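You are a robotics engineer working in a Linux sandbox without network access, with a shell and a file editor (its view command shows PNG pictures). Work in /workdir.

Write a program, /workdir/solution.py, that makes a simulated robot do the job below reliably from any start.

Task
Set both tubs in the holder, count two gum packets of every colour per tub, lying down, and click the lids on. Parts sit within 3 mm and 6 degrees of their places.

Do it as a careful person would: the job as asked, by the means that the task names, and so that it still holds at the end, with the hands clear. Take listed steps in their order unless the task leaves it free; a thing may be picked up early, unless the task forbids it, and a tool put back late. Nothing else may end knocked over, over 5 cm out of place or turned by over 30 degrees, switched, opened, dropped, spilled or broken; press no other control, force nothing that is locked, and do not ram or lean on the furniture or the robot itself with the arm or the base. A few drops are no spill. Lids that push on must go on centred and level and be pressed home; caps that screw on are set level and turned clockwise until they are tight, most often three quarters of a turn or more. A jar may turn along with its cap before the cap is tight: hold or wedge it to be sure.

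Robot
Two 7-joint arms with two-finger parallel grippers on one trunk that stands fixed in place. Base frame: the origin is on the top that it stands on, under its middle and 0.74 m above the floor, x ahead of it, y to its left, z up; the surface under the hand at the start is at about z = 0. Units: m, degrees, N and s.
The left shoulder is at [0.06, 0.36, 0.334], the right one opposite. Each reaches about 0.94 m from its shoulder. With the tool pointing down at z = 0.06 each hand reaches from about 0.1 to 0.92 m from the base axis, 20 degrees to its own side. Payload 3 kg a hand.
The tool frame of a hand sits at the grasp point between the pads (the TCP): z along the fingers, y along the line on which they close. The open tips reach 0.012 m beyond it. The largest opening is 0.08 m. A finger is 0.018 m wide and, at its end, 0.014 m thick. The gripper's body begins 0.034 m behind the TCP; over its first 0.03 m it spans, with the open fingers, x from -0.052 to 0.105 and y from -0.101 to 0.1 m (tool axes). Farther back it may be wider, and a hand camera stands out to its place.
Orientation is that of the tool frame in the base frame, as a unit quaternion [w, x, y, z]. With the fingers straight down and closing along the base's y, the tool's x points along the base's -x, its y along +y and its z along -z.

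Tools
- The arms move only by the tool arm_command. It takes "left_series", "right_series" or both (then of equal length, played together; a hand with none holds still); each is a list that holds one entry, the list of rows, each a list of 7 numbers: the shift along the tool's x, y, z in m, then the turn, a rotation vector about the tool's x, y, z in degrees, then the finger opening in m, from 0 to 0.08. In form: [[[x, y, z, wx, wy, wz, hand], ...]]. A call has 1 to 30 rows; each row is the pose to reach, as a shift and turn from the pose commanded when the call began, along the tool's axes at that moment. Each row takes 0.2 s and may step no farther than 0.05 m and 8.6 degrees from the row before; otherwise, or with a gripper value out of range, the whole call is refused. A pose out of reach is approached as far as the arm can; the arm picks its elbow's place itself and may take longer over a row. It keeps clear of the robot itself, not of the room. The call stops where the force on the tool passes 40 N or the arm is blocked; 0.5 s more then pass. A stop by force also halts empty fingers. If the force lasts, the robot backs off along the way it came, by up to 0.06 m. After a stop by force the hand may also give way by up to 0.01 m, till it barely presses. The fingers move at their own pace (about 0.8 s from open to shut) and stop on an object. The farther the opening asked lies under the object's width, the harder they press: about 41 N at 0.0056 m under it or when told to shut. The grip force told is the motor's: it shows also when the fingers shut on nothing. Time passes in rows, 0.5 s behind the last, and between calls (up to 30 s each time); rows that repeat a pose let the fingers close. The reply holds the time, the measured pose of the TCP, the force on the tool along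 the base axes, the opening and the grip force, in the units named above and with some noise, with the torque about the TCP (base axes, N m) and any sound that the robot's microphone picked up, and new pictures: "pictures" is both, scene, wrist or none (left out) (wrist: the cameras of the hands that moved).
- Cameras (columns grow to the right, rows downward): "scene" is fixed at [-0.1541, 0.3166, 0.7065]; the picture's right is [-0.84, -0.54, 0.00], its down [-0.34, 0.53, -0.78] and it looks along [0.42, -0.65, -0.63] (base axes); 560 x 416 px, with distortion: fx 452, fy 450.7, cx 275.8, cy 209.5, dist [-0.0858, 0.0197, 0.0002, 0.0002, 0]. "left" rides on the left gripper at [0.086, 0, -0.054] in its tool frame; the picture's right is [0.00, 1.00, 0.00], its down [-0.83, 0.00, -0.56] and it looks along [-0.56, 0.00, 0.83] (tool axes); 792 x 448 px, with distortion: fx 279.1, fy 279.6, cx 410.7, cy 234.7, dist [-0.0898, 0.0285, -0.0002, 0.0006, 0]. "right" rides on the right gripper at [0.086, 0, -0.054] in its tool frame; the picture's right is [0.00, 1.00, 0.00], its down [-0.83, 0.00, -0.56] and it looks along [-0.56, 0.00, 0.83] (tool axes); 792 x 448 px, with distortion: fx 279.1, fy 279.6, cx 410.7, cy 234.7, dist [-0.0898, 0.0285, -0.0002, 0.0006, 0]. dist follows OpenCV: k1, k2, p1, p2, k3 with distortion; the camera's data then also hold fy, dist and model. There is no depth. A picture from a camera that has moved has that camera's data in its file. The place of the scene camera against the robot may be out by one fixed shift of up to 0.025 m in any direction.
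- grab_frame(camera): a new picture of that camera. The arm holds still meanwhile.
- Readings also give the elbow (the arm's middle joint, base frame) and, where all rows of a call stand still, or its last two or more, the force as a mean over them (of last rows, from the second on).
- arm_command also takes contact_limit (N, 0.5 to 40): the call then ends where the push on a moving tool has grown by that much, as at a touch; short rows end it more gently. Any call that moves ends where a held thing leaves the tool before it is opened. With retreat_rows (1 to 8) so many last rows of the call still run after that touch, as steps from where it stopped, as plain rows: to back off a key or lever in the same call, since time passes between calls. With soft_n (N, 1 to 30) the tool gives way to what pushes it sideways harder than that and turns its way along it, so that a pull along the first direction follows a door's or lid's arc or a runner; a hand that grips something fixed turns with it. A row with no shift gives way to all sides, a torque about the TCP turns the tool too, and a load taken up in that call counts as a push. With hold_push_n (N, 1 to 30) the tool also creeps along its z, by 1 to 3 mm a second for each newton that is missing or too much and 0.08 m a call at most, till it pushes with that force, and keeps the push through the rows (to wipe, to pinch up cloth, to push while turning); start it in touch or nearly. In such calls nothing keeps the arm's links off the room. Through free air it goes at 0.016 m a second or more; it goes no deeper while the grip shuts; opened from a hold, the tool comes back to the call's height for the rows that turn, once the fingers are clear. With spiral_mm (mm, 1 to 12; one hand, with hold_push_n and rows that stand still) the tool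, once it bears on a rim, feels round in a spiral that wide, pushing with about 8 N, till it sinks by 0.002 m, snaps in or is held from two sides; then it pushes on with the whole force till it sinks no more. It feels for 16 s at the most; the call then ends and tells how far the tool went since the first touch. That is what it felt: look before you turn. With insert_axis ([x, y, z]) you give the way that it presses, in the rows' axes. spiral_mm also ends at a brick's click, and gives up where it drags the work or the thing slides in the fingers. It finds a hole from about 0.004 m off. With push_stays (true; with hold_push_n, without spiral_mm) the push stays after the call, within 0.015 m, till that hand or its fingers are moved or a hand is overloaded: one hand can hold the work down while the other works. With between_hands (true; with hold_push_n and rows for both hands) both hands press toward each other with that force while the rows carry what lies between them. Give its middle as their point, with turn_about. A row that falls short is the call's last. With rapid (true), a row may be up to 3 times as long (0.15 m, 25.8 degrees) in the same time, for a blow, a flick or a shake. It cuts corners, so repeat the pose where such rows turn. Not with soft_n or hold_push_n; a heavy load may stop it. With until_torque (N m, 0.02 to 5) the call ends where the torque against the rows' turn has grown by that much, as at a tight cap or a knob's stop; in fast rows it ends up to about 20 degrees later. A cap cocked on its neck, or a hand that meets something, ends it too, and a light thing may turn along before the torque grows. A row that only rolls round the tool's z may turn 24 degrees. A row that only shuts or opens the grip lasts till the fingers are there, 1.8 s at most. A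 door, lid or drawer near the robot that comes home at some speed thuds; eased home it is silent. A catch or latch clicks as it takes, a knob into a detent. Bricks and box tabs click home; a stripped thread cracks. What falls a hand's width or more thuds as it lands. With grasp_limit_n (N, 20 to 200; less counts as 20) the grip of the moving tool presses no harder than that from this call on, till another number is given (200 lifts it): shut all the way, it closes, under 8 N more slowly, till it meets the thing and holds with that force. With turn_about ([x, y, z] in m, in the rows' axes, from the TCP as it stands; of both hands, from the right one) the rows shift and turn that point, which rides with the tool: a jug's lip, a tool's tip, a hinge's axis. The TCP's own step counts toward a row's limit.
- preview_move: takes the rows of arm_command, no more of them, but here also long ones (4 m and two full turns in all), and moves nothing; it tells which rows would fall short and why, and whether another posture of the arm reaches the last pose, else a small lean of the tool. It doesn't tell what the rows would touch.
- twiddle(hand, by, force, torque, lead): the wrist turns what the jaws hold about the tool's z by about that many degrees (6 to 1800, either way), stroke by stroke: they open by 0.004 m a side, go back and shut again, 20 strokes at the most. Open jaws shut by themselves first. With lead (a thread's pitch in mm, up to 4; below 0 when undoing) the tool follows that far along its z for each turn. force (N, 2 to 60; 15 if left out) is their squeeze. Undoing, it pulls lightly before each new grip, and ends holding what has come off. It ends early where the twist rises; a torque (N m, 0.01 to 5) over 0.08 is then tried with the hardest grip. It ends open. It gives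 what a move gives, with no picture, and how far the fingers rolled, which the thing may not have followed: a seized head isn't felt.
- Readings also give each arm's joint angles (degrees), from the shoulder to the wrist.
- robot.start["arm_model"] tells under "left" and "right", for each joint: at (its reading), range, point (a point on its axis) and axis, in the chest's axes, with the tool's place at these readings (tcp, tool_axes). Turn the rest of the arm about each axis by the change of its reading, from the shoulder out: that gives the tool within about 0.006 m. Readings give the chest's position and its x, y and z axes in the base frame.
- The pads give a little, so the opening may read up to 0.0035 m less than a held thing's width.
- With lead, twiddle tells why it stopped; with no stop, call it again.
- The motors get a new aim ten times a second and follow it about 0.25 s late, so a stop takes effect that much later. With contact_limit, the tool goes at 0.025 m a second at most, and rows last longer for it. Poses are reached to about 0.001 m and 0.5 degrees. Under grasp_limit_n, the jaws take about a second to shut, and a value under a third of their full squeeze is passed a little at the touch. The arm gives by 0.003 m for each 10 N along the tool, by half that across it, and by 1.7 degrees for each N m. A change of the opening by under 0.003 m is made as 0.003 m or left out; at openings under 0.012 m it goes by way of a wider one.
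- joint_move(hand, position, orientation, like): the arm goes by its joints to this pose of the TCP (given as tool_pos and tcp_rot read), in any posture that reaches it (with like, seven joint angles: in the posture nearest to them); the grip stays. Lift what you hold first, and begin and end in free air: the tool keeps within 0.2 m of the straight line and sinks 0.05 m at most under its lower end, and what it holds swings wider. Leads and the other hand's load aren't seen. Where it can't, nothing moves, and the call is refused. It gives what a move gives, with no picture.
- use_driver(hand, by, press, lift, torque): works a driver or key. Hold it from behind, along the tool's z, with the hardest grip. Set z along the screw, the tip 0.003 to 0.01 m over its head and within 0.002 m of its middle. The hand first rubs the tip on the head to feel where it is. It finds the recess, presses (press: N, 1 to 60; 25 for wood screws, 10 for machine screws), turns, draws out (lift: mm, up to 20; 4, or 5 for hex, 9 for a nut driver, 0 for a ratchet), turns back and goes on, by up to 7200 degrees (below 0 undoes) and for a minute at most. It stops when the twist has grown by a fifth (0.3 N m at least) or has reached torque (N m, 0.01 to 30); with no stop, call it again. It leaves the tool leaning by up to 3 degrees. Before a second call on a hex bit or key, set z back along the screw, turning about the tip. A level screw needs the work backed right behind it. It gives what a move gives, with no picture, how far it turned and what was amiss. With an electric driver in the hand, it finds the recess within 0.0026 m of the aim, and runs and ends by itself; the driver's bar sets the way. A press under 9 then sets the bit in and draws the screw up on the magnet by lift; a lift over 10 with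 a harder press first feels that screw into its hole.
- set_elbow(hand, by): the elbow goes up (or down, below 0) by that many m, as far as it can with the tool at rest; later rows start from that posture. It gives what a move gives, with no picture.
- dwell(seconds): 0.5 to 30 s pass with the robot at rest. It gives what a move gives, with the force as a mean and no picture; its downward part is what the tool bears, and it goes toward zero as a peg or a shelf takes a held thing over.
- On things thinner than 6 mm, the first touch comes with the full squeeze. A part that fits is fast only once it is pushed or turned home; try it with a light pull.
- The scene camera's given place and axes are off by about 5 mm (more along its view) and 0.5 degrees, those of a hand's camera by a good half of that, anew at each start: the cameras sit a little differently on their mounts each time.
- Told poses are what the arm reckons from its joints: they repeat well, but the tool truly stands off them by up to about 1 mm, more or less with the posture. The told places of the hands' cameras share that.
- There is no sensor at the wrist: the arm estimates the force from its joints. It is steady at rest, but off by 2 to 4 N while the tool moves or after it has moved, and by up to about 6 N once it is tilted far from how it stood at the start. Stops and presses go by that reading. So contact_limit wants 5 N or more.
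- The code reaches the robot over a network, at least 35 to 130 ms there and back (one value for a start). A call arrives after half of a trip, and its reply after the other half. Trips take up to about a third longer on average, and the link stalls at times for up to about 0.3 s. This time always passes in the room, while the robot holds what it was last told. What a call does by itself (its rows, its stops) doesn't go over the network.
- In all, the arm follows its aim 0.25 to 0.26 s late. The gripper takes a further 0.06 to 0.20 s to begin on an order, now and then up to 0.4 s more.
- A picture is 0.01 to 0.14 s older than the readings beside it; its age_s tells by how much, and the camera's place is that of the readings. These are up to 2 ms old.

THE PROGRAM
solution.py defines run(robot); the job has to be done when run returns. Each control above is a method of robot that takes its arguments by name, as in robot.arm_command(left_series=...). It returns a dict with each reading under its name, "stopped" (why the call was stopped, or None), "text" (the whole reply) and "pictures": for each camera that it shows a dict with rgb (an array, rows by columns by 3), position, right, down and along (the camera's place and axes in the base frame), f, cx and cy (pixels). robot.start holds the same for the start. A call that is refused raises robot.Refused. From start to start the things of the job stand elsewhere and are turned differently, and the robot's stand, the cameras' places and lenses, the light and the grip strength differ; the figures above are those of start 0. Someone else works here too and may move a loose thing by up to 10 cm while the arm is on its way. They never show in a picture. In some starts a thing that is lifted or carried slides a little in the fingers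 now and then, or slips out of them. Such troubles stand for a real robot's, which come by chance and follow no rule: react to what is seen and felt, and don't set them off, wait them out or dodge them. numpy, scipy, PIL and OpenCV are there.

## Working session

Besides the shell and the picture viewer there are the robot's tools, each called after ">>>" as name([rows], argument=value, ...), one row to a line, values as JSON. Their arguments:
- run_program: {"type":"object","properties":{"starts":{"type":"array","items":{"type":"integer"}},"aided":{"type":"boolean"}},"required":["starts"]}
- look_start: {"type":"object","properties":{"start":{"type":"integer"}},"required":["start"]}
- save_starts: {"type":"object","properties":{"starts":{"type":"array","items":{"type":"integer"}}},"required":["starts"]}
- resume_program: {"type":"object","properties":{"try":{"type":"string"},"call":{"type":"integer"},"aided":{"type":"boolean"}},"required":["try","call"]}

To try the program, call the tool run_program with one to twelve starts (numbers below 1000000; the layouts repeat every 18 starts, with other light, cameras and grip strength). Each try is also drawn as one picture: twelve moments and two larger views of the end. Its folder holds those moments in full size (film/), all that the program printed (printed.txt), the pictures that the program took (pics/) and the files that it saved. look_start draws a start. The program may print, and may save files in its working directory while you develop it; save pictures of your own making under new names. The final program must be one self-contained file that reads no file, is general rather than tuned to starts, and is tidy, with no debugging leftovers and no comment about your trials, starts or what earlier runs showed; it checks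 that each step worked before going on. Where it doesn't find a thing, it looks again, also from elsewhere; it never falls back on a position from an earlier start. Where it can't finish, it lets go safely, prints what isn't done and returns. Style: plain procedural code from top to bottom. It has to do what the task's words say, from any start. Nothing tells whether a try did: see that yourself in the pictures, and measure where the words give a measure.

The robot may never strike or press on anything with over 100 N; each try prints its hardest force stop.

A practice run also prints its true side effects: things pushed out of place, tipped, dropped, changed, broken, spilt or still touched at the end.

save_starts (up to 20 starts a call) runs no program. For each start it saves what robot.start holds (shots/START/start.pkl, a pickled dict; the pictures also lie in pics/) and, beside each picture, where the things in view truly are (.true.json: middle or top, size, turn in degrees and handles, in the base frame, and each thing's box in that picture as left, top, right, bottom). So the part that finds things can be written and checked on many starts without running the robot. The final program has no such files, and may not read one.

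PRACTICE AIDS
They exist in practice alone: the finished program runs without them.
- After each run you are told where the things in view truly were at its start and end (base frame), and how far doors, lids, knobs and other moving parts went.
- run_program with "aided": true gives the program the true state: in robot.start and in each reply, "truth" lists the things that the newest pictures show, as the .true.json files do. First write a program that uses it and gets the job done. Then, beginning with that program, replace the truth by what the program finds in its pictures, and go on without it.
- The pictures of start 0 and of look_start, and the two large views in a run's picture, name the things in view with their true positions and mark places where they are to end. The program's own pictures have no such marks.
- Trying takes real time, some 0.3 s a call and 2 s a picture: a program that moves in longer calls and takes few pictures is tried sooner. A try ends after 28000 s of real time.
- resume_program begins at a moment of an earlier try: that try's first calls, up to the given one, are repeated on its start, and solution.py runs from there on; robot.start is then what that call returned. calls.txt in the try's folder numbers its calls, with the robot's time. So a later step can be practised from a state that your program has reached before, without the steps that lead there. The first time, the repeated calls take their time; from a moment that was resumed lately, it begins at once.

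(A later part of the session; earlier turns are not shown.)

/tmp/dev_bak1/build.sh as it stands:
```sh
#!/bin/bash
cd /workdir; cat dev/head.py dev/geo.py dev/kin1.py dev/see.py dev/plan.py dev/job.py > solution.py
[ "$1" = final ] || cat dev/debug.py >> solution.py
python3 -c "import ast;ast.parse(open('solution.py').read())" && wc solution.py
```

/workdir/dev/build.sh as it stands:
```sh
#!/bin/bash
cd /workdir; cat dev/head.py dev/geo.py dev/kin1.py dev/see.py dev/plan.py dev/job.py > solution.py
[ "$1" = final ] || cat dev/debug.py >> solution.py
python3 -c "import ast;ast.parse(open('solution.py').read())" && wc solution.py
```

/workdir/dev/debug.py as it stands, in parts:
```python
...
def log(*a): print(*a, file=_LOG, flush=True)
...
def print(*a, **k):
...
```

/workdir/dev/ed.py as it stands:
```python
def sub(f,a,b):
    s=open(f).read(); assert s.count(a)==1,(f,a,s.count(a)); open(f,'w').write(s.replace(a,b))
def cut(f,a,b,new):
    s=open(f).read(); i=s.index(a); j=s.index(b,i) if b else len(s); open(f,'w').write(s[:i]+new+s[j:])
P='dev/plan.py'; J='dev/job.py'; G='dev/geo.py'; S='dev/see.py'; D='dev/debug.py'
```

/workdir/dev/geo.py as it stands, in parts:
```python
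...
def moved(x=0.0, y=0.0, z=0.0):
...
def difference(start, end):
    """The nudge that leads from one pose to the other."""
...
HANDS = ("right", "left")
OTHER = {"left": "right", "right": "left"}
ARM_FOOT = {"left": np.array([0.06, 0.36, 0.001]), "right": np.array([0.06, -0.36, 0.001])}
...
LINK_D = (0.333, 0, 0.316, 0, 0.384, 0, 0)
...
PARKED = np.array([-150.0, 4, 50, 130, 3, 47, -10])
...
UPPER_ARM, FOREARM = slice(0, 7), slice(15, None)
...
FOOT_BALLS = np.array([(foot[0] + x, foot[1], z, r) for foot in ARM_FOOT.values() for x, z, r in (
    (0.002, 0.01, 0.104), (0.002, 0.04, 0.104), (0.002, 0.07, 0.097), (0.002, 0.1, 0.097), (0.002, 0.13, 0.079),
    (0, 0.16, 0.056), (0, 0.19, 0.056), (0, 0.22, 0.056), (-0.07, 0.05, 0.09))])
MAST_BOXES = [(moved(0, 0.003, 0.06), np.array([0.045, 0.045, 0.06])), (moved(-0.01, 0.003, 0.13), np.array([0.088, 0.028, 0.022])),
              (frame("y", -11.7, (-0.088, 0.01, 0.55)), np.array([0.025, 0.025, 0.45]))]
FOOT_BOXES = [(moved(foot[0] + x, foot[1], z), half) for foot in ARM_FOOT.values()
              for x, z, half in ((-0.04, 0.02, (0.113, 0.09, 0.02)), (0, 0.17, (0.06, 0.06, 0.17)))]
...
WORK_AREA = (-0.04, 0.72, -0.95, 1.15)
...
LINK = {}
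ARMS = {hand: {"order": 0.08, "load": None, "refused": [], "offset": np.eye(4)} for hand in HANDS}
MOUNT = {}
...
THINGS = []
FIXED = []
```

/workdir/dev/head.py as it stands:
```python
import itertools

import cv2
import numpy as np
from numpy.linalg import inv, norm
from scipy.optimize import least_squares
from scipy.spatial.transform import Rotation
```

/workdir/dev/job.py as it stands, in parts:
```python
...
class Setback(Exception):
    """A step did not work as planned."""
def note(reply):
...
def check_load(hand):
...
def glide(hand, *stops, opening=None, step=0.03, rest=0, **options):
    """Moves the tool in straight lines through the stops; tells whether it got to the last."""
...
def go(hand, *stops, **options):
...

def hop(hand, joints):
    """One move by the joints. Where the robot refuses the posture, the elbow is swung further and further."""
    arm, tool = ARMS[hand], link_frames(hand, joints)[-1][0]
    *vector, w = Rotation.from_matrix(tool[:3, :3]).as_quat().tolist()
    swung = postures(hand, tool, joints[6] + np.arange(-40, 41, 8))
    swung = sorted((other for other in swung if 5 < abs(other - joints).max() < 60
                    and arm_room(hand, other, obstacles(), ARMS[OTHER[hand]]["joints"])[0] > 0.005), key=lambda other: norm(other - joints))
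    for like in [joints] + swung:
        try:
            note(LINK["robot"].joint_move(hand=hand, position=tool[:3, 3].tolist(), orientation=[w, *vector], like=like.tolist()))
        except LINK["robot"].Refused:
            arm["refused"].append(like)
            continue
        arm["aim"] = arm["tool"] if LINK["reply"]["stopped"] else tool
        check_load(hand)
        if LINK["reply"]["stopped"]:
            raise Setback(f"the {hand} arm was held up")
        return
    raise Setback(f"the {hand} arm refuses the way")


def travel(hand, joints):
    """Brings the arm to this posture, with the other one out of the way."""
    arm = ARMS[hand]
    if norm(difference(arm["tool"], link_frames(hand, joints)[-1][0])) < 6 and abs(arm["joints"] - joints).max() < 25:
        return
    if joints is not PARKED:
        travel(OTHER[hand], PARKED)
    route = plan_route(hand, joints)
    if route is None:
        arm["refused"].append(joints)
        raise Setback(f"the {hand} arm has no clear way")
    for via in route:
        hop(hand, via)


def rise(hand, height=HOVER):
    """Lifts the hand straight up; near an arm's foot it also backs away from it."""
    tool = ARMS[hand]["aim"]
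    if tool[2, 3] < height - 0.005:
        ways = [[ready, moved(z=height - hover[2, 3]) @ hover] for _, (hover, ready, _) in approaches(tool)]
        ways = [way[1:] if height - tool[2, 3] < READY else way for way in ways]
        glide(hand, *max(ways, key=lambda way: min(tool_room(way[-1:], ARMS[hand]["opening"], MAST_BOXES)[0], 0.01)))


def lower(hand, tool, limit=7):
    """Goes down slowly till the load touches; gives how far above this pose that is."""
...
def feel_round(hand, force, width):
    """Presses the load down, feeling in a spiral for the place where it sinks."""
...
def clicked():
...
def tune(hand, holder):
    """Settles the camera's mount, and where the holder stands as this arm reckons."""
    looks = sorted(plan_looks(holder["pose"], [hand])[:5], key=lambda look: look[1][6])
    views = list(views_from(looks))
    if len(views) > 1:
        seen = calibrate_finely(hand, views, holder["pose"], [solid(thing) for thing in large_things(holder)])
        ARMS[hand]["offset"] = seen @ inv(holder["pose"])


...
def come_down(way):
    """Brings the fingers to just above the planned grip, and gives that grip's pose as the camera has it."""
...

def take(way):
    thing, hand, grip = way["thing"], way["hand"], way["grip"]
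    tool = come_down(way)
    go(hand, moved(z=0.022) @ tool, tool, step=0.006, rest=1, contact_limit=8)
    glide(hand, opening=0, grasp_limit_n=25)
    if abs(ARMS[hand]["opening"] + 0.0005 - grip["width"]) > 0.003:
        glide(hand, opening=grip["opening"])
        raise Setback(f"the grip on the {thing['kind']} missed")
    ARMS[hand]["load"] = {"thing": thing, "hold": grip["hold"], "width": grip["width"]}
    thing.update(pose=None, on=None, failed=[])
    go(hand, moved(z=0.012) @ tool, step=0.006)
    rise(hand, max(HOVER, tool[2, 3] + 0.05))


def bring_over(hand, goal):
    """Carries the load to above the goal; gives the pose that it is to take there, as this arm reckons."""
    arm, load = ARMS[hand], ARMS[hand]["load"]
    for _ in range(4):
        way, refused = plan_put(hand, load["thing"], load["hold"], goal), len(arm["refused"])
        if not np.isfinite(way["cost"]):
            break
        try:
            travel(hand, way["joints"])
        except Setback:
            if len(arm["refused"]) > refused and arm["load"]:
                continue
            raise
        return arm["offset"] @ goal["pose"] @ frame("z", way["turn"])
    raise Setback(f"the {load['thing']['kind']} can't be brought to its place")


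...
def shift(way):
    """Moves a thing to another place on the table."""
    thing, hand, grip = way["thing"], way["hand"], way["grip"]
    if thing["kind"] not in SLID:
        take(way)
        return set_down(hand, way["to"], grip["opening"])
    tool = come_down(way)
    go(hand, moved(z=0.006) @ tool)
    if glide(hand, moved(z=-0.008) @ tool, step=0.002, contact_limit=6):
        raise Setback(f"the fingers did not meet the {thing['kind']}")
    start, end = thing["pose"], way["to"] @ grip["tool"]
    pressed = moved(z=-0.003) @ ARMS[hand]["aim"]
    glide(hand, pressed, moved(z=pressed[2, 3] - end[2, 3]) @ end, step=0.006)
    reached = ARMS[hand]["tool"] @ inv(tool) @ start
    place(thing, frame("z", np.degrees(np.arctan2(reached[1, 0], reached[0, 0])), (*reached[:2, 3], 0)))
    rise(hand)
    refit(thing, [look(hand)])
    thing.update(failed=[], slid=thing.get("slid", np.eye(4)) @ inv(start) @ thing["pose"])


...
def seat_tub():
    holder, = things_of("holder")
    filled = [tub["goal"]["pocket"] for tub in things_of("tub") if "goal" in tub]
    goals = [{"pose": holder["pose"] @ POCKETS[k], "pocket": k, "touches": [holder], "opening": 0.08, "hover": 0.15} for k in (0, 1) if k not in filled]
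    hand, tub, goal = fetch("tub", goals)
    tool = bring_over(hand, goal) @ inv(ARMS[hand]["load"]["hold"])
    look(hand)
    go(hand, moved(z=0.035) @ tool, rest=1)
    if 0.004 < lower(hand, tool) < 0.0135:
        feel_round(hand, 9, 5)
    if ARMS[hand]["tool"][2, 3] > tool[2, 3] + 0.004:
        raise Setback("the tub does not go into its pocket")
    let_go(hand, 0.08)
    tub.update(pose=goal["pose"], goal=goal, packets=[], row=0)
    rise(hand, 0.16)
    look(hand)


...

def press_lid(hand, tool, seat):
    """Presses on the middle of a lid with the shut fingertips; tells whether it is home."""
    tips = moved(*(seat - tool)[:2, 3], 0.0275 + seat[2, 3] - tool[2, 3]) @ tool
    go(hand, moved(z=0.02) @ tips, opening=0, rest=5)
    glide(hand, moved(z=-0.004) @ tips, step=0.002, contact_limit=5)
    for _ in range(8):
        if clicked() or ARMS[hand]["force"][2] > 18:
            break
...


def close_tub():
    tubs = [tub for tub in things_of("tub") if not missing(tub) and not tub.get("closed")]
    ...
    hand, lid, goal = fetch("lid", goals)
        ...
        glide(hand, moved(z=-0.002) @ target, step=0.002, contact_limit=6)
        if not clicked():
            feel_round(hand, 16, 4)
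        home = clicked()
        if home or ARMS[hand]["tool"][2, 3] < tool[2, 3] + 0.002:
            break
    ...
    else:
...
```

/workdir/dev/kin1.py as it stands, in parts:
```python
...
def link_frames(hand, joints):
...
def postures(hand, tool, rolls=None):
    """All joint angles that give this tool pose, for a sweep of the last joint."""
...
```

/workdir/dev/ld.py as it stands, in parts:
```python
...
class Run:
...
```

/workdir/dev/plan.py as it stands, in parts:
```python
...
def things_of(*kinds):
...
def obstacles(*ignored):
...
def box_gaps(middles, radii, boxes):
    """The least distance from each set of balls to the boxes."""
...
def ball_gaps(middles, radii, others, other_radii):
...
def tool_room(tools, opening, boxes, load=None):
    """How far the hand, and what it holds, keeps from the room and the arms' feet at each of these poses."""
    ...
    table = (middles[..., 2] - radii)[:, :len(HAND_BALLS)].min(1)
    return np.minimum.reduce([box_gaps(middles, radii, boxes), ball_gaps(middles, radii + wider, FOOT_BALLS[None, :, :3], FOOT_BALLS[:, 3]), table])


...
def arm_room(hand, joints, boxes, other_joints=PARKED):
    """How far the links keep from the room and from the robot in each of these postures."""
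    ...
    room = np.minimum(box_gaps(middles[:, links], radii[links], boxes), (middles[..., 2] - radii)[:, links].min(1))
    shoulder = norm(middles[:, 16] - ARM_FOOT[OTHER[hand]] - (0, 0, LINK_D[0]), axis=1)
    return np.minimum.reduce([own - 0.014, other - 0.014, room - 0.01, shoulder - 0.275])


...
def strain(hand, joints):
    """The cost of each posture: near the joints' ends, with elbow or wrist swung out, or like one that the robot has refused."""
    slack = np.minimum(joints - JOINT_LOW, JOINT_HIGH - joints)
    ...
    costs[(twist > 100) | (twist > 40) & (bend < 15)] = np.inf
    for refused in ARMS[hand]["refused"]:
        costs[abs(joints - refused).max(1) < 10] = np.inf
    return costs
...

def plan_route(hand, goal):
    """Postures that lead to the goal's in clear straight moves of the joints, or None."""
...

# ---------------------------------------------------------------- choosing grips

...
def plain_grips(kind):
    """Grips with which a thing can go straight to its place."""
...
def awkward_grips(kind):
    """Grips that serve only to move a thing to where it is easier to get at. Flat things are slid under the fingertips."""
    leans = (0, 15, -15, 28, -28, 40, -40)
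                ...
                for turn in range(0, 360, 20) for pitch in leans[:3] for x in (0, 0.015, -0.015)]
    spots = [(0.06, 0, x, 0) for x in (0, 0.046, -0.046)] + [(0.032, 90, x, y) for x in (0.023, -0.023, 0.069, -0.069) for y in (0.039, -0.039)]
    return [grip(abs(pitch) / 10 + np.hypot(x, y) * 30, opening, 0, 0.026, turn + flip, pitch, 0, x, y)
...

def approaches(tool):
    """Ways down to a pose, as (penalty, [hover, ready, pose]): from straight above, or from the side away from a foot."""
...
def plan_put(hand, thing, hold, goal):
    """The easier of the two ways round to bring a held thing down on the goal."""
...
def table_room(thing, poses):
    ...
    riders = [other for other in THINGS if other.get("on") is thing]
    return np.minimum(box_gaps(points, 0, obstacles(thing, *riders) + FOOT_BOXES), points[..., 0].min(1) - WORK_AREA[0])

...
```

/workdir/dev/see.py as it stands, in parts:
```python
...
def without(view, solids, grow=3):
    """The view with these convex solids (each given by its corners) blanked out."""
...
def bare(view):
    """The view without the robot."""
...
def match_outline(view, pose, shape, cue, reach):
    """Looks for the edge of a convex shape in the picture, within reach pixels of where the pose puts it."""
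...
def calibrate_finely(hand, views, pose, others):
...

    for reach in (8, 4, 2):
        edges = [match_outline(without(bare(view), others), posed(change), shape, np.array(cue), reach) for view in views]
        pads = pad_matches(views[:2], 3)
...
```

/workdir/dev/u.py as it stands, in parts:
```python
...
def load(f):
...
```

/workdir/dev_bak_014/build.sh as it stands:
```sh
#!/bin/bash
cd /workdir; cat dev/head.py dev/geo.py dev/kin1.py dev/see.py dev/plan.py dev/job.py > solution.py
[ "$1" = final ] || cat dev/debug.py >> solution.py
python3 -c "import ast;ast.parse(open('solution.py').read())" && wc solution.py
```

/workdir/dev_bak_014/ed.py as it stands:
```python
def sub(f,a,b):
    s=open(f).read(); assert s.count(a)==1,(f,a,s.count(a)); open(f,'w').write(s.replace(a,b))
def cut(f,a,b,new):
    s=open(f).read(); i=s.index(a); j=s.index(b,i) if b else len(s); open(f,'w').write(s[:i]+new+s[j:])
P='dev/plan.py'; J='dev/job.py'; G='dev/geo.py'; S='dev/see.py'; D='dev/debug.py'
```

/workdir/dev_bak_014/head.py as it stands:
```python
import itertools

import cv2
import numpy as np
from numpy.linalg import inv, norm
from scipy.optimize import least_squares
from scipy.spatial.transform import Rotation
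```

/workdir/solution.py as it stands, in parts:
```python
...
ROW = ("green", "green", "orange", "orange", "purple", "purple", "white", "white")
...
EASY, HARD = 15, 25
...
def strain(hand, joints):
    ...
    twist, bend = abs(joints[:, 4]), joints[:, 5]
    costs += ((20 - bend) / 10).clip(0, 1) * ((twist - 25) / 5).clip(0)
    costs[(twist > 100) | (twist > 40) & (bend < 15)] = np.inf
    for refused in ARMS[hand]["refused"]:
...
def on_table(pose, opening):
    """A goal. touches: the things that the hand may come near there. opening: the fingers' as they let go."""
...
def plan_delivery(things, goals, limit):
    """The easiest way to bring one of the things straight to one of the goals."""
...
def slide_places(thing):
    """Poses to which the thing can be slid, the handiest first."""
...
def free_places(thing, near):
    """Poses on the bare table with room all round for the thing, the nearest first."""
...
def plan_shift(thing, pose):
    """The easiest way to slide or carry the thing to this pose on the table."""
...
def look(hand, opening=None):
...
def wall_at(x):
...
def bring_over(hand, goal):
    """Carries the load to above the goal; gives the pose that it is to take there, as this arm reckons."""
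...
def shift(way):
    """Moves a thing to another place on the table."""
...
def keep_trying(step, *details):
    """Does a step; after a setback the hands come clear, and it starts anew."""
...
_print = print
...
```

```bash
cd /workdir; cp -r dev dev_bak_016; cat > /tmp/e1.py <<'EOF'
exec(open('dev/ed.py').read())
sub(P,'''    shoulder = norm(middles[:, 16] - ARM_FOOT[OTHER[hand]] - (0, 0, LINK_D[0]), axis=1)
    return np.minimum.reduce([own - 0.014, other - 0.014, room - 0.01, shoulder - 0.275])''',
'''    shoulder = norm(middles[:, FOREARM.start] - ARM_FOOT[OTHER[hand]] - (0, 0, LINK_D[0]), axis=1)
    return np.minimum.reduce([own - 0.014, other - 0.014, room - 0.01, shoulder - 0.314])''')
sub(P,'''    return np.minimum.reduce([box_gaps(middles, radii, boxes), ball_gaps(middles, radii + wider, FOOT_BALLS[None, :, :3], FOOT_BALLS[:, 3]), table])''',
'''    palm = PALM @ tools[:, :3, :3].transpose(0, 2, 1) + tools[:, None, :3, 3]
    return np.minimum.reduce([box_gaps(middles, radii, boxes), ball_gaps(middles, radii + wider, FOOT_BALLS[None, :, :3], FOOT_BALLS[:, 3]),
                              ball_gaps(palm, np.zeros(len(PALM)), FOOT_TOPS[None], 0.146), table])''')
sub(G,'''MAST_BOXES =''','''PALM = np.array([(0, y, -0.04) for y in np.linspace(-0.05, 0.05, 5)])
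FOOT_TOPS = np.array([(*foot[:2], 0.15) for foot in ARM_FOOT.values()])
MAST_BOXES =''')
sub(P,'''    for refused in ARMS[hand]["refused"]:
        costs[abs(joints - refused).max(1) < 10] = np.inf''','''    for barred in ARMS[hand]["barred"]:
        costs[abs(joints - barred).max(1) < 10] = np.inf''')
sub(P,"or like one that the robot has refused","or like one that could not be reached")
sub(G,'"refused": [], ','"refused": [], "barred": [], ')
cut(P,'def plan_route(','# ---------------------------------------------------------------- choosing grips','''def stopovers(hand, start, goal):
    """Postures that may serve on the way: drawn in and raised, or near the ends with the elbow anywhere."""
    found = [np.array([[swing, lift, 0, bend, 0, 180 - lift - bend, roll]]) for swing in range(-105, 91, 15)
             for lift, bend in ((-15, 135), (-15, 110), (5, 135)) for roll in (start[6], (start[6] + goal[6]) / 2, goal[6])]
    for tool in link_frames(hand, np.array([start, (start + goal) / 2, goal]))[-1]:
        for x, z in ((0, 0.07), (0, 0.16), (0.07, 0.05), (0.12, 0.12), (-0.08, 0.1)):
            options = postures(hand, moved(x, 0, z) @ tool)
            costs = strain(hand, options)
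            while len(costs) and costs.min() < 8:
                found.append(options[[np.argmin(costs)]])
                costs[abs(options - found[-1]).max(1) < 25] = np.inf
    return np.concatenate(found)


def plan_route(hand, goal):
    """Postures that lead to the goal's in clear straight moves of the joints, or None."""
    arm, boxes = ARMS[hand], obstacles()
    ends = np.array([arm["joints"], goal])
    upright = min(0.82 if arm["load"] else 0.45, *(-link_frames(hand, ends)[-1][:, 2, 2] - 0.04))

    def along(a, b):
        return np.linspace(a, b, int(abs(b - a).max() / 3) + 3)

    def room(joints):
        tools = link_frames(hand, joints)[-1]
        return np.minimum.reduce([tool_room(tools, max(arm["opening"], 0), boxes, arm["load"]), tools[:, 2, 3] - 0.09,
                                  arm_room(hand, joints, boxes, ARMS[OTHER[hand]]["joints"]), -tools[:, 2, 2] - upright])

    def hops(a, b):
        places = link_frames(hand, along(a, b))[-1][:, :3, 3]
        stray = norm(places - np.linspace(places[0], places[-1], len(places)), axis=1).max()
        if stray < 0.13 and places[:, 2].min() > min(places[0, 2], places[-1, 2]) - 0.03:
            return [np.array([a, b])]
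        return hops(a, (a + b) / 2) + hops((a + b) / 2, b)

    def clear(a, b):
        joints = along(a, b)
        needed = np.min(end_rooms - 0.002 + abs(joints[:, None] - ends).max(2) * 0.0003, 1).clip(None, 0.02)
        return (all((room(joints[part]) > needed[part]).all() for part in (slice(1, None, 5), slice(None)))
                and all(abs(move - refused).max() > 15 for move in hops(a, b) for refused in arm["refused"]))

    end_rooms = room(ends)
    if clear(*ends):
        return [move[1] for move in hops(*ends)]
    vias = stopovers(hand, *ends)
    nodes = np.r_[ends, vias[(room(vias) > 0.02) & np.isfinite(strain(hand, vias))]]
    lengths = norm(nodes[:, None] - nodes, axis=2) + 60
    best, order = np.full(len(nodes), np.inf), [(0, 0, 0, 0)]
    came_from = {}
    for _ in range(2500):
        while order and order[0][2] in came_from:
            heapq.heappop(order)
        if not order:
            break
        _, length, node, before = heapq.heappop(order)
        if node == 0 or clear(nodes[before], nodes[node]):
            came_from[node] = before
            for other in set(range(len(nodes))) - set(came_from):
                further = length + lengths[node, other]
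                heapq.heappush(order, (further + 1.5 * lengths[other, 1] * (other != 1), further, other, node))
        if 1 in came_from:
            route, node = [], 1
            while node:
                route, node = [move[1] for move in hops(nodes[came_from[node]], nodes[node])] + route, came_from[node]
            return route
    return None


''')
sub(P,'''    best, order = np.full(len(nodes), np.inf), [(0, 0, 0, 0)]
    came_from = {}
''','''    order, came_from = [(0, 0, 0, 0)], {}
''')
sub('dev/head.py','import itertools','import heapq')
cut(J,'def hop(','def rise(','''def hop(hand, joints):
    """One move by the joints; tells whether the robot took it. A posture that it refuses is tried with the elbow swung."""
    arm, tool = ARMS[hand], link_frames(hand, joints)[-1][0]
    *vector, w = Rotation.from_matrix(tool[:3, :3]).as_quat().tolist()
    swung = postures(hand, tool, joints[6] + np.arange(-40, 41, 8))
    swung = sorted((other for other in swung if 5 < abs(other - joints).max() < 60
                    and arm_room(hand, other, obstacles(), ARMS[OTHER[hand]]["joints"])[0] > 0.005), key=lambda other: norm(other - joints))
    for like in [joints] + swung[:4]:
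        try:
            note(LINK["robot"].joint_move(hand=hand, position=tool[:3, 3].tolist(), orientation=[w, *vector], like=like.tolist()))
        except LINK["robot"].Refused:
            continue
        arm["aim"] = arm["tool"] if LINK["reply"]["stopped"] else tool
        check_load(hand)
        if LINK["reply"]["stopped"]:
            raise Setback(f"the {hand} arm was held up")
        return True
    arm["refused"].append(np.array([arm["joints"], joints]))
    return False


def travel(hand, joints):
    """Brings the arm to this posture, with the other one out of the way."""
    arm = ARMS[hand]
    if norm(difference(arm["tool"], link_frames(hand, joints)[-1][0])) < 6 and abs(arm["joints"] - joints).max() < 25:
        return
    if joints is not PARKED:
        travel(OTHER[hand], PARKED)
    for _ in range(3):
        route = plan_route(hand, joints)
        if route is None:
            break
        if all(hop(hand, via) for via in route):
            return
    arm["barred"].append(joints)
    raise Setback(f"the {hand} arm has no clear way")


''')
sub(J,'''        way, refused = plan_put(hand, load["thing"], load["hold"], goal), len(arm["refused"])''','''        way, barred = plan_put(hand, load["thing"], load["hold"], goal), len(arm["barred"])''')
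sub(J,'''            if len(arm["refused"]) > refused and arm["load"]:''','''            if len(arm["barred"]) > barred and arm["load"]:''')
# racks
cut(P,'    spots = [(0.06, 0, x, 0)','def approaches(','''    return [grip(abs(pitch) / 12 + abs(x) * 15, 0.06, 0.05, 0.0205, turn, pitch, 0, x, y)
            for x in (0, 0.046, -0.046, 0.084, -0.084) for y in (0.039, -0.039) for turn in (0, 180) for pitch in leans[:5]]


''')
sub(P,"Flat things are slid under the fingertips.","A lid is slid under the fingertips, a rack by one of its blocks.")
sub(P,'''    return np.minimum(box_gaps(points, 0, obstacles(thing, *riders) + FOOT_BOXES), points[..., 0].min(1) - WORK_AREA[0])''',
'''    tabs = [(holder["pose"], HOLDER_TABS) for holder in things_of("holder")]
    return np.minimum(box_gaps(points, 0, obstacles(thing, *riders) + FOOT_BOXES + tabs), points[..., 0].min(1) - WORK_AREA[0])''')
sub(G,'''SLOTS =''','''HOLDER_TABS = np.array([0.134, 0.012, 0.02])
SLOTS =''')
cut(J,'''    go(hand, moved(z=0.006) @ tool)
    if glide(hand, moved(z=-0.008)''','''    reached = ARMS''','''    go(hand, moved(z=0.012) @ tool, rest=1)
    if glide(hand, moved(z=-0.008) @ tool, step=0.002, contact_limit=6) or ARMS[hand]["tool"][2, 3] > tool[2, 3] + 0.005:
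        raise Setback(f"the fingers did not meet the {thing['kind']} as planned")
    start, end = thing["pose"], way["to"] @ grip["tool"]
    level = moved(z=0.001 if grip["width"] else -0.0025) @ ARMS[hand]["aim"]
    glide(hand, level)
    if grip["width"]:
        shut(hand, thing, grip)
    glide(hand, moved(z=level[2, 3] - end[2, 3]) @ end, step=0.004 if grip["width"] else 0.002, rest=1, contact_limit=20)
    glide(hand, opening=grip["opening"])
''')
cut(J,'def take(way):','''    ARMS[hand]["load"] = {"thing"''','''def shut(hand, thing, grip):
    glide(hand, opening=0, grasp_limit_n=25)
    if abs(ARMS[hand]["opening"] + 0.0005 - grip["width"]) > 0.003:
        glide(hand, opening=grip["opening"])
        raise Setback(f"the grip on the {thing['kind']} missed")


def take(way):
    thing, hand, grip = way["thing"], way["hand"], way["grip"]
    tool = come_down(way)
    go(hand, moved(z=0.022) @ tool, tool, step=0.006, rest=1, contact_limit=8)
    shut(hand, thing, grip)
''')
# lids
cut(J,'def press_lid(','def close_tub(','''def press_home(hand):
    """Presses down in small steps till there is a click or the push is firm; tells whether it clicked."""
    for _ in range(8):
        if clicked() or ARMS[hand]["force"][2] > 18:
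            break
        glide(hand, moved(z=-0.0015) @ ARMS[hand]["aim"], rest=2)
    return clicked()


def press_lid(hand, tool, seat):
    """Presses on the middle of a lid with the shut fingertips; tells whether it is home."""
    tips = moved(*(seat - tool)[:2, 3], 0.0275 + seat[2, 3] - tool[2, 3]) @ tool
    go(hand, moved(z=0.02) @ tips, opening=0, rest=5)
    glide(hand, moved(z=-0.004) @ tips, step=0.002, contact_limit=5)
    return press_home(hand) or ARMS[hand]["tool"][2, 3] < tips[2, 3] + 0.002


''')
sub(J,'''        if not clicked():
            feel_round(hand, 16, 4)
        home = clicked()
''','''        home = clicked() or ARMS[hand]["tool"][2, 3] < tool[2, 3] + 0.004 and press_home(hand)
        if not home and ARMS[hand]["tool"][2, 3] > tool[2, 3] + 0.002:
            feel_round(hand, 16, 4)
            home = clicked()
''')
# tubs
sub(J,'''    go(hand, moved(z=0.035) @ tool, rest=1)
    if 0.004 < lower(hand, tool) < 0.0135:
        feel_round(hand, 9, 5)
    if ARMS[hand]["tool"][2, 3] > tool[2, 3] + 0.004:
        raise Setback("the tub does not go into its pocket")
''','''    for along in (0, 0.004, -0.004):
        target = moved(*goal["pose"][:3, 0] * along) @ tool
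        go(hand, moved(z=0.025) @ target, rest=2)
        if 0.004 < lower(hand, target) < 0.0135:
            feel_round(hand, 9, 5)
        if ARMS[hand]["tool"][2, 3] < tool[2, 3] + 0.004:
            break
        go(hand, moved(z=0.012) @ ARMS[hand]["aim"])
    else:
        raise Setback("the tub does not go into its pocket")
''')
sub(S,'''    for reach in (8, 4, 2):
        edges = [match_outline(without(bare(view), others)''','''    for reach in (14, 8, 4, 2):
        edges = [match_outline(without(bare(view), others)''')
sub(J,'''        ARMS[hand]["offset"] = seen @ inv(holder["pose"])
''','''        if not holder.get("tuned"):
            holder.update(pose=seen, tuned=True)
        ARMS[hand]["offset"] = seen @ inv(holder["pose"])
''')
EOF
python3 /tmp/e1.py; grep -n itertools dev/{geo,kin1,see,plan,job}.py; cat dev/t9.py; grep -h "route None" runs/016*/log.txt | head; export OMP_NUM_THREADS=1; (python3 dev/t4.py 0 1 2 3 4 5 6 7 8 > v/o1.txt 2>&1 &) ; python3 dev/t4.py 9 10 11 12 13 14 15 16 17 > v/o2.txt 2>&1; sleep 60; cat v/o1.txt v/o2.txt | grep -v "    ok" | cut -c1-150
```

```text
exec(open('/workdir/dev/ld.py').read())
def setup(i):
    things,cl=pickle.load(open(f'v/w{i}.pkl','rb')); THINGS[:]=things
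    wall=max(solid(t)[:,0].max() for t in things if t['kind']=='card')
    FIXED[:]=cl+[(moved(wall+0.1,0,0.5),np.array([0.1,2,1]))]
    for h in HANDS: ARMS[h]={'joints':PARKED+20,'opening':0.08,'load':None,'refused':[]}
    H=things_of('holder')[0]; H['pose']=turned_like(H['pose'],frame('z',90))
    for r in things_of('rack'): THINGS.extend({'kind':'green','pose':r['pose']@s} for s in SLOTS)
    return H
def why(hand,joints,boxes):
    middles, radii = arm_balls(hand, joints), ARM_BALLS[:, 4]
    links, outer = slice(UPPER_ARM.stop, -4), slice(UPPER_ARM.stop, None)
    own = ball_gaps(middles[:, FOREARM], radii[FOREARM], middles[:, UPPER_ARM], radii[UPPER_ARM])
    other = ball_gaps(middles[:, outer], radii[outer], arm_balls(OTHER[hand], PARKED), radii)
    room = np.minimum(box_gaps(middles[:, links], radii[links], boxes), (middles[..., 2] - radii)[:, links].min(1))
    return np.c_[own,other,room]*1000
if __name__=='__main__':
  for i in (0,6,7,8,13,16):
    H=setup(i); boxes=obstacles(H,*things_of('tub'))
    for p in POCKETS:
        print(i,xyy(H['pose']@p))
        for nm,g,d in(('tub',plain_grips('tub')[0],np.eye(4)),('pk',plain_grips('green')[0],frame('z',90,(0,0,.013)))):
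            for turn in (0,180):
                tool=H['pose']@p@d@frame('z',turn)@inv(g['hold'])
                s=''
                for T in (tool,moved(z=.11-tool[2,3])@tool,moved(z=.15-tool[2,3])@tool):
                    Q=postures('right',T)
                    if not len(Q): s+=' | none'; continue
                    c=strain(Q)+squeeze(arm_room('right',Q,boxes)); k=np.argmin(c) if np.isfinite(c).any() else np.argmin(strain(Q))
                    s+=' | %.1f %s %s'%(c[k],Q[k].round().astype(int),why('right',Q[k],boxes)[0].round().astype(int))
                print('  ',nm,turn,'room %.0f'%(1000*tool_room([tool,moved(z=.09)@tool],0.08 if nm=='tub' else .012,boxes).min()),s)
     route None 3.1s [  46.6   58.3  -90.8  173.8   89.9   71.8 -164.1] [  12.0105  -14.7341    4.5984  169.823     7.9354   38.6371 -171.    ]
     route None 3.3s [  46.6   58.3  -90.8  173.8   89.9   71.8 -164.1] [  24.8456  -14.9302  -10.1944  169.9156    1.49     38.3478 -166.5   ]
     route None 3.2s [  46.6   58.3  -90.8  173.8   89.9   71.8 -164.1] [  -0.8441  -15.3624   19.3765  169.605    14.3617   39.3348 -175.5   ]
     route None 3.4s [  46.6   58.3  -90.8  173.8   89.9   71.8 -164.1] [  36.6306  -15.8816  -23.9451  169.8815   -4.959    38.4539 -162.    ]
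     route None 3.0s [  47.3   65.1  -91.4  173.9   90.2   78.7 -163.3] [ -22.6727   -9.7096   -4.809   161.1124    5.0871   42.0333 -166.5   ]
     route None 2.9s [  47.3   65.1  -91.4  173.9   90.2   78.7 -163.3] [ -37.6349   -9.8188   11.0393  161.0185    9.1729   42.3505 -169.5   ]
     route None 2.7s [  47.3   65.1  -91.4  173.9   90.2   78.7 -163.3] [  -8.5501  -10.26    -19.8279  161.1526    0.9985   41.899  -163.5   ]
     route None 2.6s [  47.3   65.1  -91.4  173.9   90.2   78.7 -163.3] [ -51.595   -10.5999   25.8682  160.8714   13.2537   42.8564 -172.5   ]
     route None 2.3s [ 24.8 -14.6  -8.8 169.6   2.5  38.3  14. ] [ 81.8696  72.6294 -92.689  169.8375  71.576   65.8888  60.    ]
     route None 3.3s [  85.3   72.3  -75.   173.9   90.3   63.1 -120.8] [ 24.8456 -14.9302 -10.1944 169.9156   1.49    38.3478  13.5   ]
0
Traceback (most recent call last):
  File "/workdir/dev/t4.py", line 22, in <module>
    w=do(tubs,goals); w['thing']['pose']=w['goal']['pose']; goals=[g for g in goals if g is not w['goal']]; tubs=[t for t in tubs if t is not w['thing
  File "/workdir/dev/t4.py", line 6, in do
    t0=time.time(); w=plan_delivery(things,goals,EASY)
                      ~~~~~~~~~~~~~^^^^^^^^^^^^^^^^^^^
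  File "/workdir/dev/plan.py", line 288, in plan_delivery
    way = plan_pick(thing, plain_grips(thing["kind"]), limit, lambda hand, grip: plan_put(hand, thing, grip["hold"], goal)["cost"])
  File "/workdir/dev/plan.py", line 256, in plan_pick
    joints, effort = best_posture(hand, stops, boxes)
                     ~~~~~~~~~~~~^^^^^^^^^^^^^^^^^^^^
  File "/workdir/dev/plan.py", line 109, in best_posture
    options = options[np.argsort(strain(hand, options))[:100]]
                                 ~~~~~~^^^^^^^^^^^^^^^
  File "/workdir/dev/plan.py", line 90, in strain
    for barred in ARMS[hand]["barred"]:
                  ~~~~~~~~~~^^^^^^^^^^
KeyError: 'barred'
9
Traceback (most recent call last):
  File "/workdir/dev/t4.py", line 22, in <module>
    w=do(tubs,goals); w['thing']['pose']=w['goal']['pose']; goals=[g for g in goals if g is not w['goal']]; tubs=[t for t in tubs if t is not w['thing
  File "/workdir/dev/t4.py", line 6, in do
    t0=time.time(); w=plan_delivery(things,goals,EASY)
                      ~~~~~~~~~~~~~^^^^^^^^^^^^^^^^^^^
  File "/workdir/dev/plan.py", line 288, in plan_delivery
    way = plan_pick(thing, plain_grips(thing["kind"]), limit, lambda hand, grip: plan_put(hand, thing, grip["hold"], goal)["cost"])
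  File "/workdir/dev/plan.py", line 256, in plan_pick
    joints, effort = best_posture(hand, stops, boxes)
                     ~~~~~~~~~~~~^^^^^^^^^^^^^^^^^^^^
  File "/workdir/dev/plan.py", line 109, in best_posture
    options = options[np.argsort(strain(hand, options))[:100]]
                                 ~~~~~~^^^^^^^^^^^^^^^
  File "/workdir/dev/plan.py", line 90, in strain
    for barred in ARMS[hand]["barred"]:
                  ~~~~~~~~~~^^^^^^^^^^
KeyError: 'barred'
```

```bash
cd /workdir; sed -i "s/'refused':\[\]}/'refused':[],'barred':[]}/" dev/t9.py; cat > dev/t21.py <<'EOF'
exec(open('/workdir/dev/ld.py').read())
import re
seen=set()
for f in sorted(glob.glob('/workdir/runs/016*/log.txt')):
    n=0; R=None; hand=None
    for l in open(f):
        m=re.match(r'(\d+) t\d+ \S+ \S+ ([lr]) ',l)
        if m: n=int(m[1])
        m=re.match(r'\s+route None \S+ \[(.*)\] \[(.*)\]',l)
        if m:
            a,b=(np.array(x.split(),float) for x in m.groups())
            if (f,n) in seen: continue
            seen.add((f,n))
            R=R or Run(f.split('/')[-2]); meta=R.meta[max(i for i in R.meta if i<=n)]; rep=R.rec[n][2]
            if isinstance(rep,str): continue
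            THINGS[:]=[dict(t,on=None) for t in meta['things']]; FIXED[:]=meta['fixed']
            for h in HANDS: ARMS[h].update(joints=np.array(rep[h+'_joint angles']),opening=rep[h+'_opening'],load=None,refused=[],barred=[])
            hand=min(HANDS,key=lambda h:abs(ARMS[h]['joints']-a).max())
            if 0.005<ARMS[hand]['opening']<0.009: ARMS[hand]['load']={'thing':{'kind':'green'},'hold':plain_grips('green')[0]['hold']}
            t0=time.time(); r=plan_route(hand,b); print(f.split('/')[-2],n,hand,bool(ARMS[hand]['load']),a.round(),b.round(),'%.1fs'%(time.time()-t0)); 
            for v in r or []: T=link_frames(hand,v)[-1][0]; print('     ',v.round(),T[:3,3],'tilt %.0f'%np.degrees(np.arccos(-T[2,2])))
EOF
export OMP_NUM_THREADS=1; (python3 dev/t4.py 0 1 2 3 4 5 6 7 8 9 10 11 12 13 14 15 16 17 > v/o1.txt 2>&1 &) ; python3 dev/t21.py; sleep 240; grep -v "    ok" v/o1.txt | cut -c1-150
```

```text
016_start132 400 right True [  47.   58.  -91.  174.   90.   72. -164.] [  12.  -15.    5.  170.    8.   39. -171.] 1.4s
      [ 119.   36. -111.  142.   35.   73. -198.] [ 0.44  -0.279  0.245] tilt 14
      [  80.   11.  -70.  143.   15.   67. -182.] [ 0.395 -0.293  0.145] tilt 33
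      [  40.  -15.  -29.  144.   -5.   62. -165.] [ 0.44  -0.279  0.245] tilt 14
      [  12.  -15.    5.  170.    8.   39. -171.] [ 0.32  -0.279  0.125] tilt 14
016_start132 401 right True [  47.   65.  -91.  174.   90.   79. -163.] [ -23.  -10.   -5.  161.    5.   42. -166.] 0.5s
      [  76.   37. -103.  133.   39.   77. -186.] [ 0.47 -0.5   0.26] tilt 14
      [  29.   15.  -55.  141.   22.   65. -174.] [ 0.395 -0.497  0.123] tilt 32
      [ -17.   -7.   -6.  148.    6.   52. -162.] [ 0.42 -0.5   0.19] tilt 14
      [ -23.  -10.   -5.  161.    5.   42. -166.] [ 0.35 -0.5   0.14] tilt 14
016_start132 438 right False [ 25. -15.  -9. 170.   2.  38.  14.] [ 82.  73. -93. 170.  72.  66.  60.] 0.6s
      [ 66. -21. -53. 144. -14.  64.  24.] [ 0.441 -0.273  0.245] tilt 14
      [ 85.  37. -91. 154.  28.  86.  39.] [ 0.272 -0.402  0.15 ] tilt 50
      [ 82.  73. -93. 170.  72.  66.  60.] [ 0.254 -0.557  0.14 ] tilt 14
016_start132 450 right True [  85.   72.  -75.  174.   90.   63. -121.] [ 25. -15. -10. 170.   1.  38.  14.] 1.1s
      [ 102.   35. -121.  162.   23.   48.  -81.] [ 0.346 -0.531  0.196] tilt 14
      [ 66.  10. -61. 148.  12.  54. -34.] [ 0.401 -0.337  0.111] tilt 26
      [ 30. -15.   0. 135.   0.  60.  14.] [ 0.458 -0.13   0.333] tilt 0
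      [ 25. -15. -10. 170.   1.  38.  14.] [ 0.32  -0.279  0.125] tilt 14
016_start133 482 right True [-43.  -5. -16. 159.  -4.  26. -30.] [ 95.  50. -99. 170.  73.  52. -72.] 0.2s
      [  70.   14. -118.  150.   20.   38.  -39.] [ 0.33  -0.69   0.191] tilt 0
      [ 95.  50. -99. 170.  73.  52. -72.] [ 0.321 -0.482  0.125] tilt 0
016_start134 280 right False [-19. -13.  -4. 168. -10.  38. -14.] [  41.   50. -108.  169.   68.   68.   15.] 0.6s
      [ 15. -13. -34. 155. -15.  50.  -6.] [ 0.389 -0.475  0.175] tilt 14
      [ 43.   6. -71. 156.   9.  68.   3.] [ 0.266 -0.466  0.114] tilt 45
      [  71.   25. -108.  156.   32.   85.   12.] [ 0.26  -0.466  0.166] tilt 46
      [  41.   50. -108.  169.   68.   68.   15.] [ 0.132 -0.622  0.14 ] tilt 14
016_start134 292 right True [  41.   47. -110.  169.   66.   65. -164.] [ -22.  -13.   -1.  168.   -9.   38. -195.] 2.1s
      [  77.   39. -156.  170.   32.   58. -141.] [ 0.13  -0.623  0.21 ] tilt 14
      [  31.   12.  -78.  153.   16.   59. -168.] [ 0.257 -0.579  0.111] tilt 32
      [ -15.  -15.    0.  135.    0.   60. -195.] [ 0.504 -0.479  0.333] tilt 0
      [ -22.  -13.   -1.  168.   -9.   38. -195.] [ 0.318 -0.481  0.125] tilt 14
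016_start134 434 right True [ -56.   -9.  -15.  164.   -6.   25. -101.] [  97.   48. -101.  171.   71.   50.  -70.] 1.0s
      [-19. -17. -44. 157. -20.  38. -81.] [ 0.255 -0.696  0.19 ] tilt 0
      [ 34.  -2. -83. 155.  -2.  51. -72.] [ 0.268 -0.586  0.112] tilt 26
      [  87.   13. -121.  154.   17.   63.  -63.] [ 0.309 -0.521  0.154] tilt 29
      [  97.   48. -101.  171.   71.   50.  -70.] [ 0.318 -0.481  0.125] tilt 0
016_start134 480 right True [  63.   53. -111.  174.   73.   68.   30.] [-22. -13.  -1. 168.  -9.  38. -15.] 1.1s
      [ 104.   22. -121.  143.   16.   64.  -30.] [ 0.438 -0.481  0.245] tilt 14
      [ 47.   6. -65. 149.   4.  57. -21.] [ 0.373 -0.473  0.125] tilt 28
      [ -9. -11. -10. 155.  -8.  49. -12.] [ 0.388 -0.481  0.175] tilt 14
      [-22. -13.  -1. 168.  -9.  38. -15.] [ 0.318 -0.481  0.125] tilt 14
016_start134 481 right True [  64.   55. -114.  174.   71.   70.   30.] [-70.  -6.  30. 159.  36.  30.  63.] 0.5s
      [  67.   31. -106.  137.   51.   63.   66.] [ 0.47 -0.6   0.26] tilt 14
      [ 10.  12. -48. 143.  38.  50.  72.] [ 0.404 -0.581  0.114] tilt 23
      [-47.  -6.  10. 150.  26.  37.  78.] [ 0.42 -0.6   0.19] tilt 14
      [-70.  -6.  30. 159.  36.  30.  63.] [ 0.35 -0.6   0.14] tilt 14
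016_start136 329 left False [  57.   59.   15.   48.  -14.   75. -121.] [-134.  -80. -107.   55.  -71.   76.  -96.] 2.9s
016_start139 340 right True [ 69.  98. -90. 174.  77.  98. -88.] [ 11. -15.   5. 170.   8.  39.   9.] 1.5s
      [ 129.   25. -120.  143.   25.   67.   -9.] [ 0.442 -0.281  0.245] tilt 14
      [ 70.   6. -59. 150.  15.  58.   0.] [ 0.37  -0.288  0.117] tilt 31
      [ 10. -12.   2. 157.   5.  50.   9.] [ 0.392 -0.281  0.175] tilt 14
      [ 11. -15.   5. 170.   8.  39.   9.] [ 0.322 -0.281  0.125] tilt 14
016_start139 341 right True [ 68.  96. -93. 174.  74.  97. -88.] [-35. -13. -28. 164. -31.  39. -36.] 0.8s
      [  77.   30. -123.  146.   16.   62.  -60.] [ 0.32 -0.65  0.26] tilt 14
      [ 36.   5. -84. 150.  -8.  57. -44.] [ 0.248 -0.627  0.133] tilt 30
      [ -6. -19. -46. 155. -31.  53. -27.] [ 0.27 -0.65  0.19] tilt 14
      [-35. -13. -28. 164. -31.  39. -36.] [ 0.2  -0.65  0.14] tilt 14
016_start139 409 right False [ -19.  -14.  -14.  165.  -10.   43. -187.] [ 91.  81. -96. 168.  70.  90. -60.] 0.1s
      [  20.  -15.  -41.  140.  -11.   67. -177.] [ 0.429 -0.519  0.259] tilt 15
      [  53.   27.  -73.  148.   23.   76. -114.] [ 0.299 -0.464  0.114] tilt 46
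      [  87.   68. -104.  156.   57.   84.  -51.] [ 0.344 -0.473  0.19 ] tilt 14
      [ 91.  81. -96. 168.  70.  90. -60.] [ 0.274 -0.473  0.14 ] tilt 14
016_start139 551 right False [-13. -17.  34. 169.  22.  41.   0.] [ 87.  90. -94. 173.  73.  95. -70.] 0.9s
      [  6. -32. -31. 155. -18.  69.   6.] [ 0.344 -0.499  0.26 ] tilt 14
      [ 42.  24. -72. 152.  18.  84. -27.] [ 0.221 -0.471  0.129] tilt 60
      [  78.   79. -113.  150.   53.   99.  -60.] [ 0.344 -0.499  0.26 ] tilt 14
      [ 87.  90. -94. 173.  73.  95. -70.] [ 0.224 -0.499  0.14 ] tilt 14
016_start139 563 right True [ 88.  85. -95. 174.  71.  91. -69.] [-14. -17.  34. 169.  21.  41.   0.] 1.7s
      [ 131.   26. -115.  155.   32.   56.  -12.] [ 0.392 -0.281  0.175] tilt 14
      [ 73.   6. -58. 145.  16.  58.  -6.] [ 0.406 -0.244  0.139] tilt 26
      [ 15. -15.   0. 135.   0.  60.   0.] [ 0.504 -0.241  0.333] tilt 0
      [-14. -17.  34. 169.  21.  41.   0.] [ 0.322 -0.281  0.125] tilt 14
016_start140 297 right False [  39.   -0.   19.  157.    1.   24. -122.] [ 95.  69. -97. 168.  64.  76. -69.] 0.6s
      [ 100.  -10.  -54.  139.  -11.   47. -126.] [ 0.389 -0.023  0.245] tilt 0
      [ 95.  27. -79. 147.  22.  63. -94.] [ 0.378 -0.312  0.119] tilt 33
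      [  89.   65. -103.  155.   54.   79.  -63.] [ 0.357 -0.473  0.19 ] tilt 14
      [ 95.  69. -97. 168.  64.  76. -69.] [ 0.287 -0.473  0.14 ] tilt 14
0
    ease rack (0.2305 -0.6004 113.4) -> (0.2305 -0.6334 131.4) 33 mm r 1.1 (0.06, 0, 0, 0, 0.046, 0.039) 0 33.4s
    ease lid (0.5702 -0.0391  38.8) -> (0.5988 -0.0226  38.8) 33 mm r 0.1 (0.02, 260, 0, 0, 0, 0.0) 0 1.1s
    45s
1
    ease tub (0.4991 -0.0615  99.6) -> (0.4500 0.0500   0.0) 122 mm r 2.2 (0.026, 180, 0, 0, 0, -0.0275) 0 1.0s
    ease lid (0.4055 -0.0843  73.6) -> (0.4385 -0.0843  55.6) 33 mm r 0.2 (0.02, 100, 0, 0, 0, 0.0) 0 2.2s
    ease lid (0.4112 0.3761  55.0) -> (0.4442 0.3761  55.0) 33 mm l 0.8 (0.02, 40, 0, 0, 0, 0.0) 0 1.0s
    9s
2
    ease rack (0.2913 0.2770  78.7) -> (0.2628 0.2605  78.7) 33 mm r 1.5 (0.06, 0, 0, 0, 0, -0.039) 0 3.5s
    8s
3
    ease lid (0.4051 0.1117  65.2) -> (0.4216 0.1403  65.2) 33 mm r 0.3 (0.02, 120, 0, 0, 0, 0.0) 0 1.1s
    6s
4
    ease tub (0.5880 0.2557  28.5) -> (0.5500 0.2500 135.0) 38 mm l 2.0 (0.026, 270, 0, 0, 0.0375, 0) 0 0.9s
    5s
5
    ease rack (0.2329 -0.2906  80.3) -> (0.2659 -0.2906  80.3) 33 mm l 0.9 (0.06, 180, 0, 0, 0, -0.039) 0 1.7s
    ease lid (0.1412 0.0540  93.7) -> (0.1698 0.0705  93.7) 33 mm l 2.4 (0.02, 60, 15, 0, 0, 0.0) 0 1.3s
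    8s
6
    ease rack (0.2050 -0.1631  65.1) -> (0.2215 -0.1346  65.1) 33 mm l 0.6 (0.06, 180, 0, 0, 0, 0.039) 0 1.6s
    10s
7
    10s
8
    ease rack (0.2048 -0.1927 111.0) -> (0.2323 -0.1450 111.0) 55 mm l 0.8 (0.06, 180, 0, 0, 0, 0.039) 0 18.1s
    ease lid (0.6212 -0.7148 171.4) -> (0.6212 -0.7698 171.4) 55 mm r 2.2 (0.02, 80, -15, 0, 0, 0.0) 0 2.2s
    31s
9
    ease rack (0.2717 0.1711  81.5) -> (0.2552 0.1997  81.5) 33 mm r 0.8 (0.06, 0, 0, 0, 0, -0.039) 0 2.1s
    ease rack (0.2552 0.1997  81.5) -> (0.2882 0.1997  81.5) 33 mm r 0.8 (0.06, 0, 0, 0, 0, -0.039) 0 1.5s
    10s
10
    ease rack (0.2377 -0.3650  83.7) -> (0.2707 -0.3650  83.7) 33 mm l 1.6 (0.06, 0, 0, 0, 0.046, -0.039) 0 1.8s
    7s
11
    5s
12
    ease rack (0.2257 -0.3583  89.4) -> (0.2587 -0.3583  89.4) 33 mm l 3.3 (0.06, 180, 0, 0, -0.084, 0.039) 0 2.1s
    7s
13
    ease rack (0.2219 -0.4910  70.2) -> (0.2504 -0.4745  52.2) 33 mm r 6.5 (0.06, 180, 28, 0, -0.084, -0.039) 0 13.6s
    ease rack (0.2504 -0.4745  52.2) -> (0.2834 -0.4745  52.2) 33 mm r 5.0 (0.06, 0, 28, 0, 0.046, -0.039) 0 3.8s
    ease lid (0.5292 -0.0196   4.1) -> (0.5127 0.0089 166.1) 33 mm r 1.6 (0.02, 300, 0, 0, -0.015, 0.0) 0 2.0s
    28s
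14
    6s
15
    ease rack (0.1761 0.1929 102.9) -> (0.2091 0.1929 102.9) 33 mm r 1.0 (0.06, 180, 0, 0, 0, -0.039) 0 1.7s
    ease rack (0.2091 0.1929 102.9) -> (0.2091 0.1599  84.9) 33 mm r 0.8 (0.06, 180, 0, 0, 0, -0.039) 0 3.5s
    ease rack (0.2608 -0.3647  58.5) -> (0.2938 -0.3647  58.5) 33 mm l 1.0 (0.06, 180, 0, 0, 0, -0.039) 0 1.5s
    13s
16
    ease rack (0.1451 0.1801  86.9) -> (0.1451 0.1471  86.9) 33 mm r 1.0 (0.06, 180, 0, 0, 0, 0.039) 0 3.5s
    ease rack (0.1451 0.1471  86.9) -> (0.1286 0.1186  68.9) 33 mm r 0.9 (0.06, 0, 0, 0, 0, 0.039) 0 5.4s
    15s
17
    ease rack (0.3015 0.2734  78.7) -> (0.2729 0.2569  78.7) 33 mm r 1.4 (0.06, 0, 0, 0, 0, -0.039) 0 3.1s
    7s
```

```bash
cd /workdir; python3 - <<'EOF'
exec(open('dev/ed.py').read())
sub(P,'''    costs += ((20 - bend) / 10).clip(0, 1) * ((twist - 25) / 5).clip(0)
''','''    costs += ((20 - bend) / 10).clip(0, 1) * ((twist - 25) / 5).clip(0) + ((abs(joints[:, 2]) - 55) / 7).clip(0, 4)
''')
sub(P,"costs.min() < 8:","costs.min() < 12:")
EOF
cat > dev/exp6.py <<'EOF'

def do_job():
    for hand, arm in ARMS.items():
        x, _, z = arm["aim"][:3, 3]
        raised = moved(z=max(0.42 - z, 0)) @ arm["aim"]
        glide(hand, raised, moved(x=min(0.48 - x, 0)) @ raised)
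    FIXED[:] = [wall_at(0.6), (moved(0.6, 0, 0.14), np.array([0.35, 2, 0.14]))]
    keep_trying(find_everything)
    def slide(thing, poses):
        way = next(filter(None, (plan_shift(thing, p) for p in poses)), None)
        if way:
            shift(way); log("## slid", thing["kind"], difference(way["to"], thing["pose"]))
    for thing in things_of("rack", "lid"):
        for k in range(2):
            home = thing["pose"]
            keep_trying(slide, thing, slide_places(thing)[10 * k + 1:10 * k + 20])
            keep_trying(slide, thing, [home])
    rng = np.random.default_rng(); res = {h: [0, 0] for h in (6, 8.5, 11.5, 14.5)}; t0 = time.time()
    def series():
        packets = [p for p in things_of(*ROW) if p.get("on")]
        spot = free_places(packets[0], moved(0.38, rng.uniform(-0.2, 0.2)))[0]; goal = on_table(spot, 0.028)
        way = plan_delivery(packets[::3], [goal], EASY) or plan_delivery(packets, [goal], HARD)
        if not way: return
        take(way); hand = way["hand"]; hold = ARMS[hand]["load"]["hold"]
        tool = bring_over(hand, goal) @ inv(hold); ARMS[hand]["load"] = None; way["thing"]["pose"] = spot
        for n in range(45):
            h = float(rng.choice(list(res)))
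            go(hand, moved(z=h / 1000) @ tool, rest=1, step=0.008 if n else 0.03)
            glide(hand, opening=0.012, rest=1)
            go(hand, moved(z=h / 1000) @ tool, moved(z=h / 1000) @ tool, tool, opening=0.028, step=0.006, rest=1)
            glide(hand, opening=0, grasp_limit_n=25)
            bad = abs(ARMS[hand]["opening"] - 0.0072) > 0.002
            res[h][0] += 1; res[h][1] += bad; log("## drop", h, bad)
            if bad: break
        glide(hand, opening=0.028); rise(hand); look(hand)
    for k in range(13):
        if time.time() - t0 < 1500: keep_trying(series)
    _print(res)
    return []
EOF
dev/build.sh; cat dev/exp6.py >> solution.py
```

```text
 1601 10105 79717 solution.py
```

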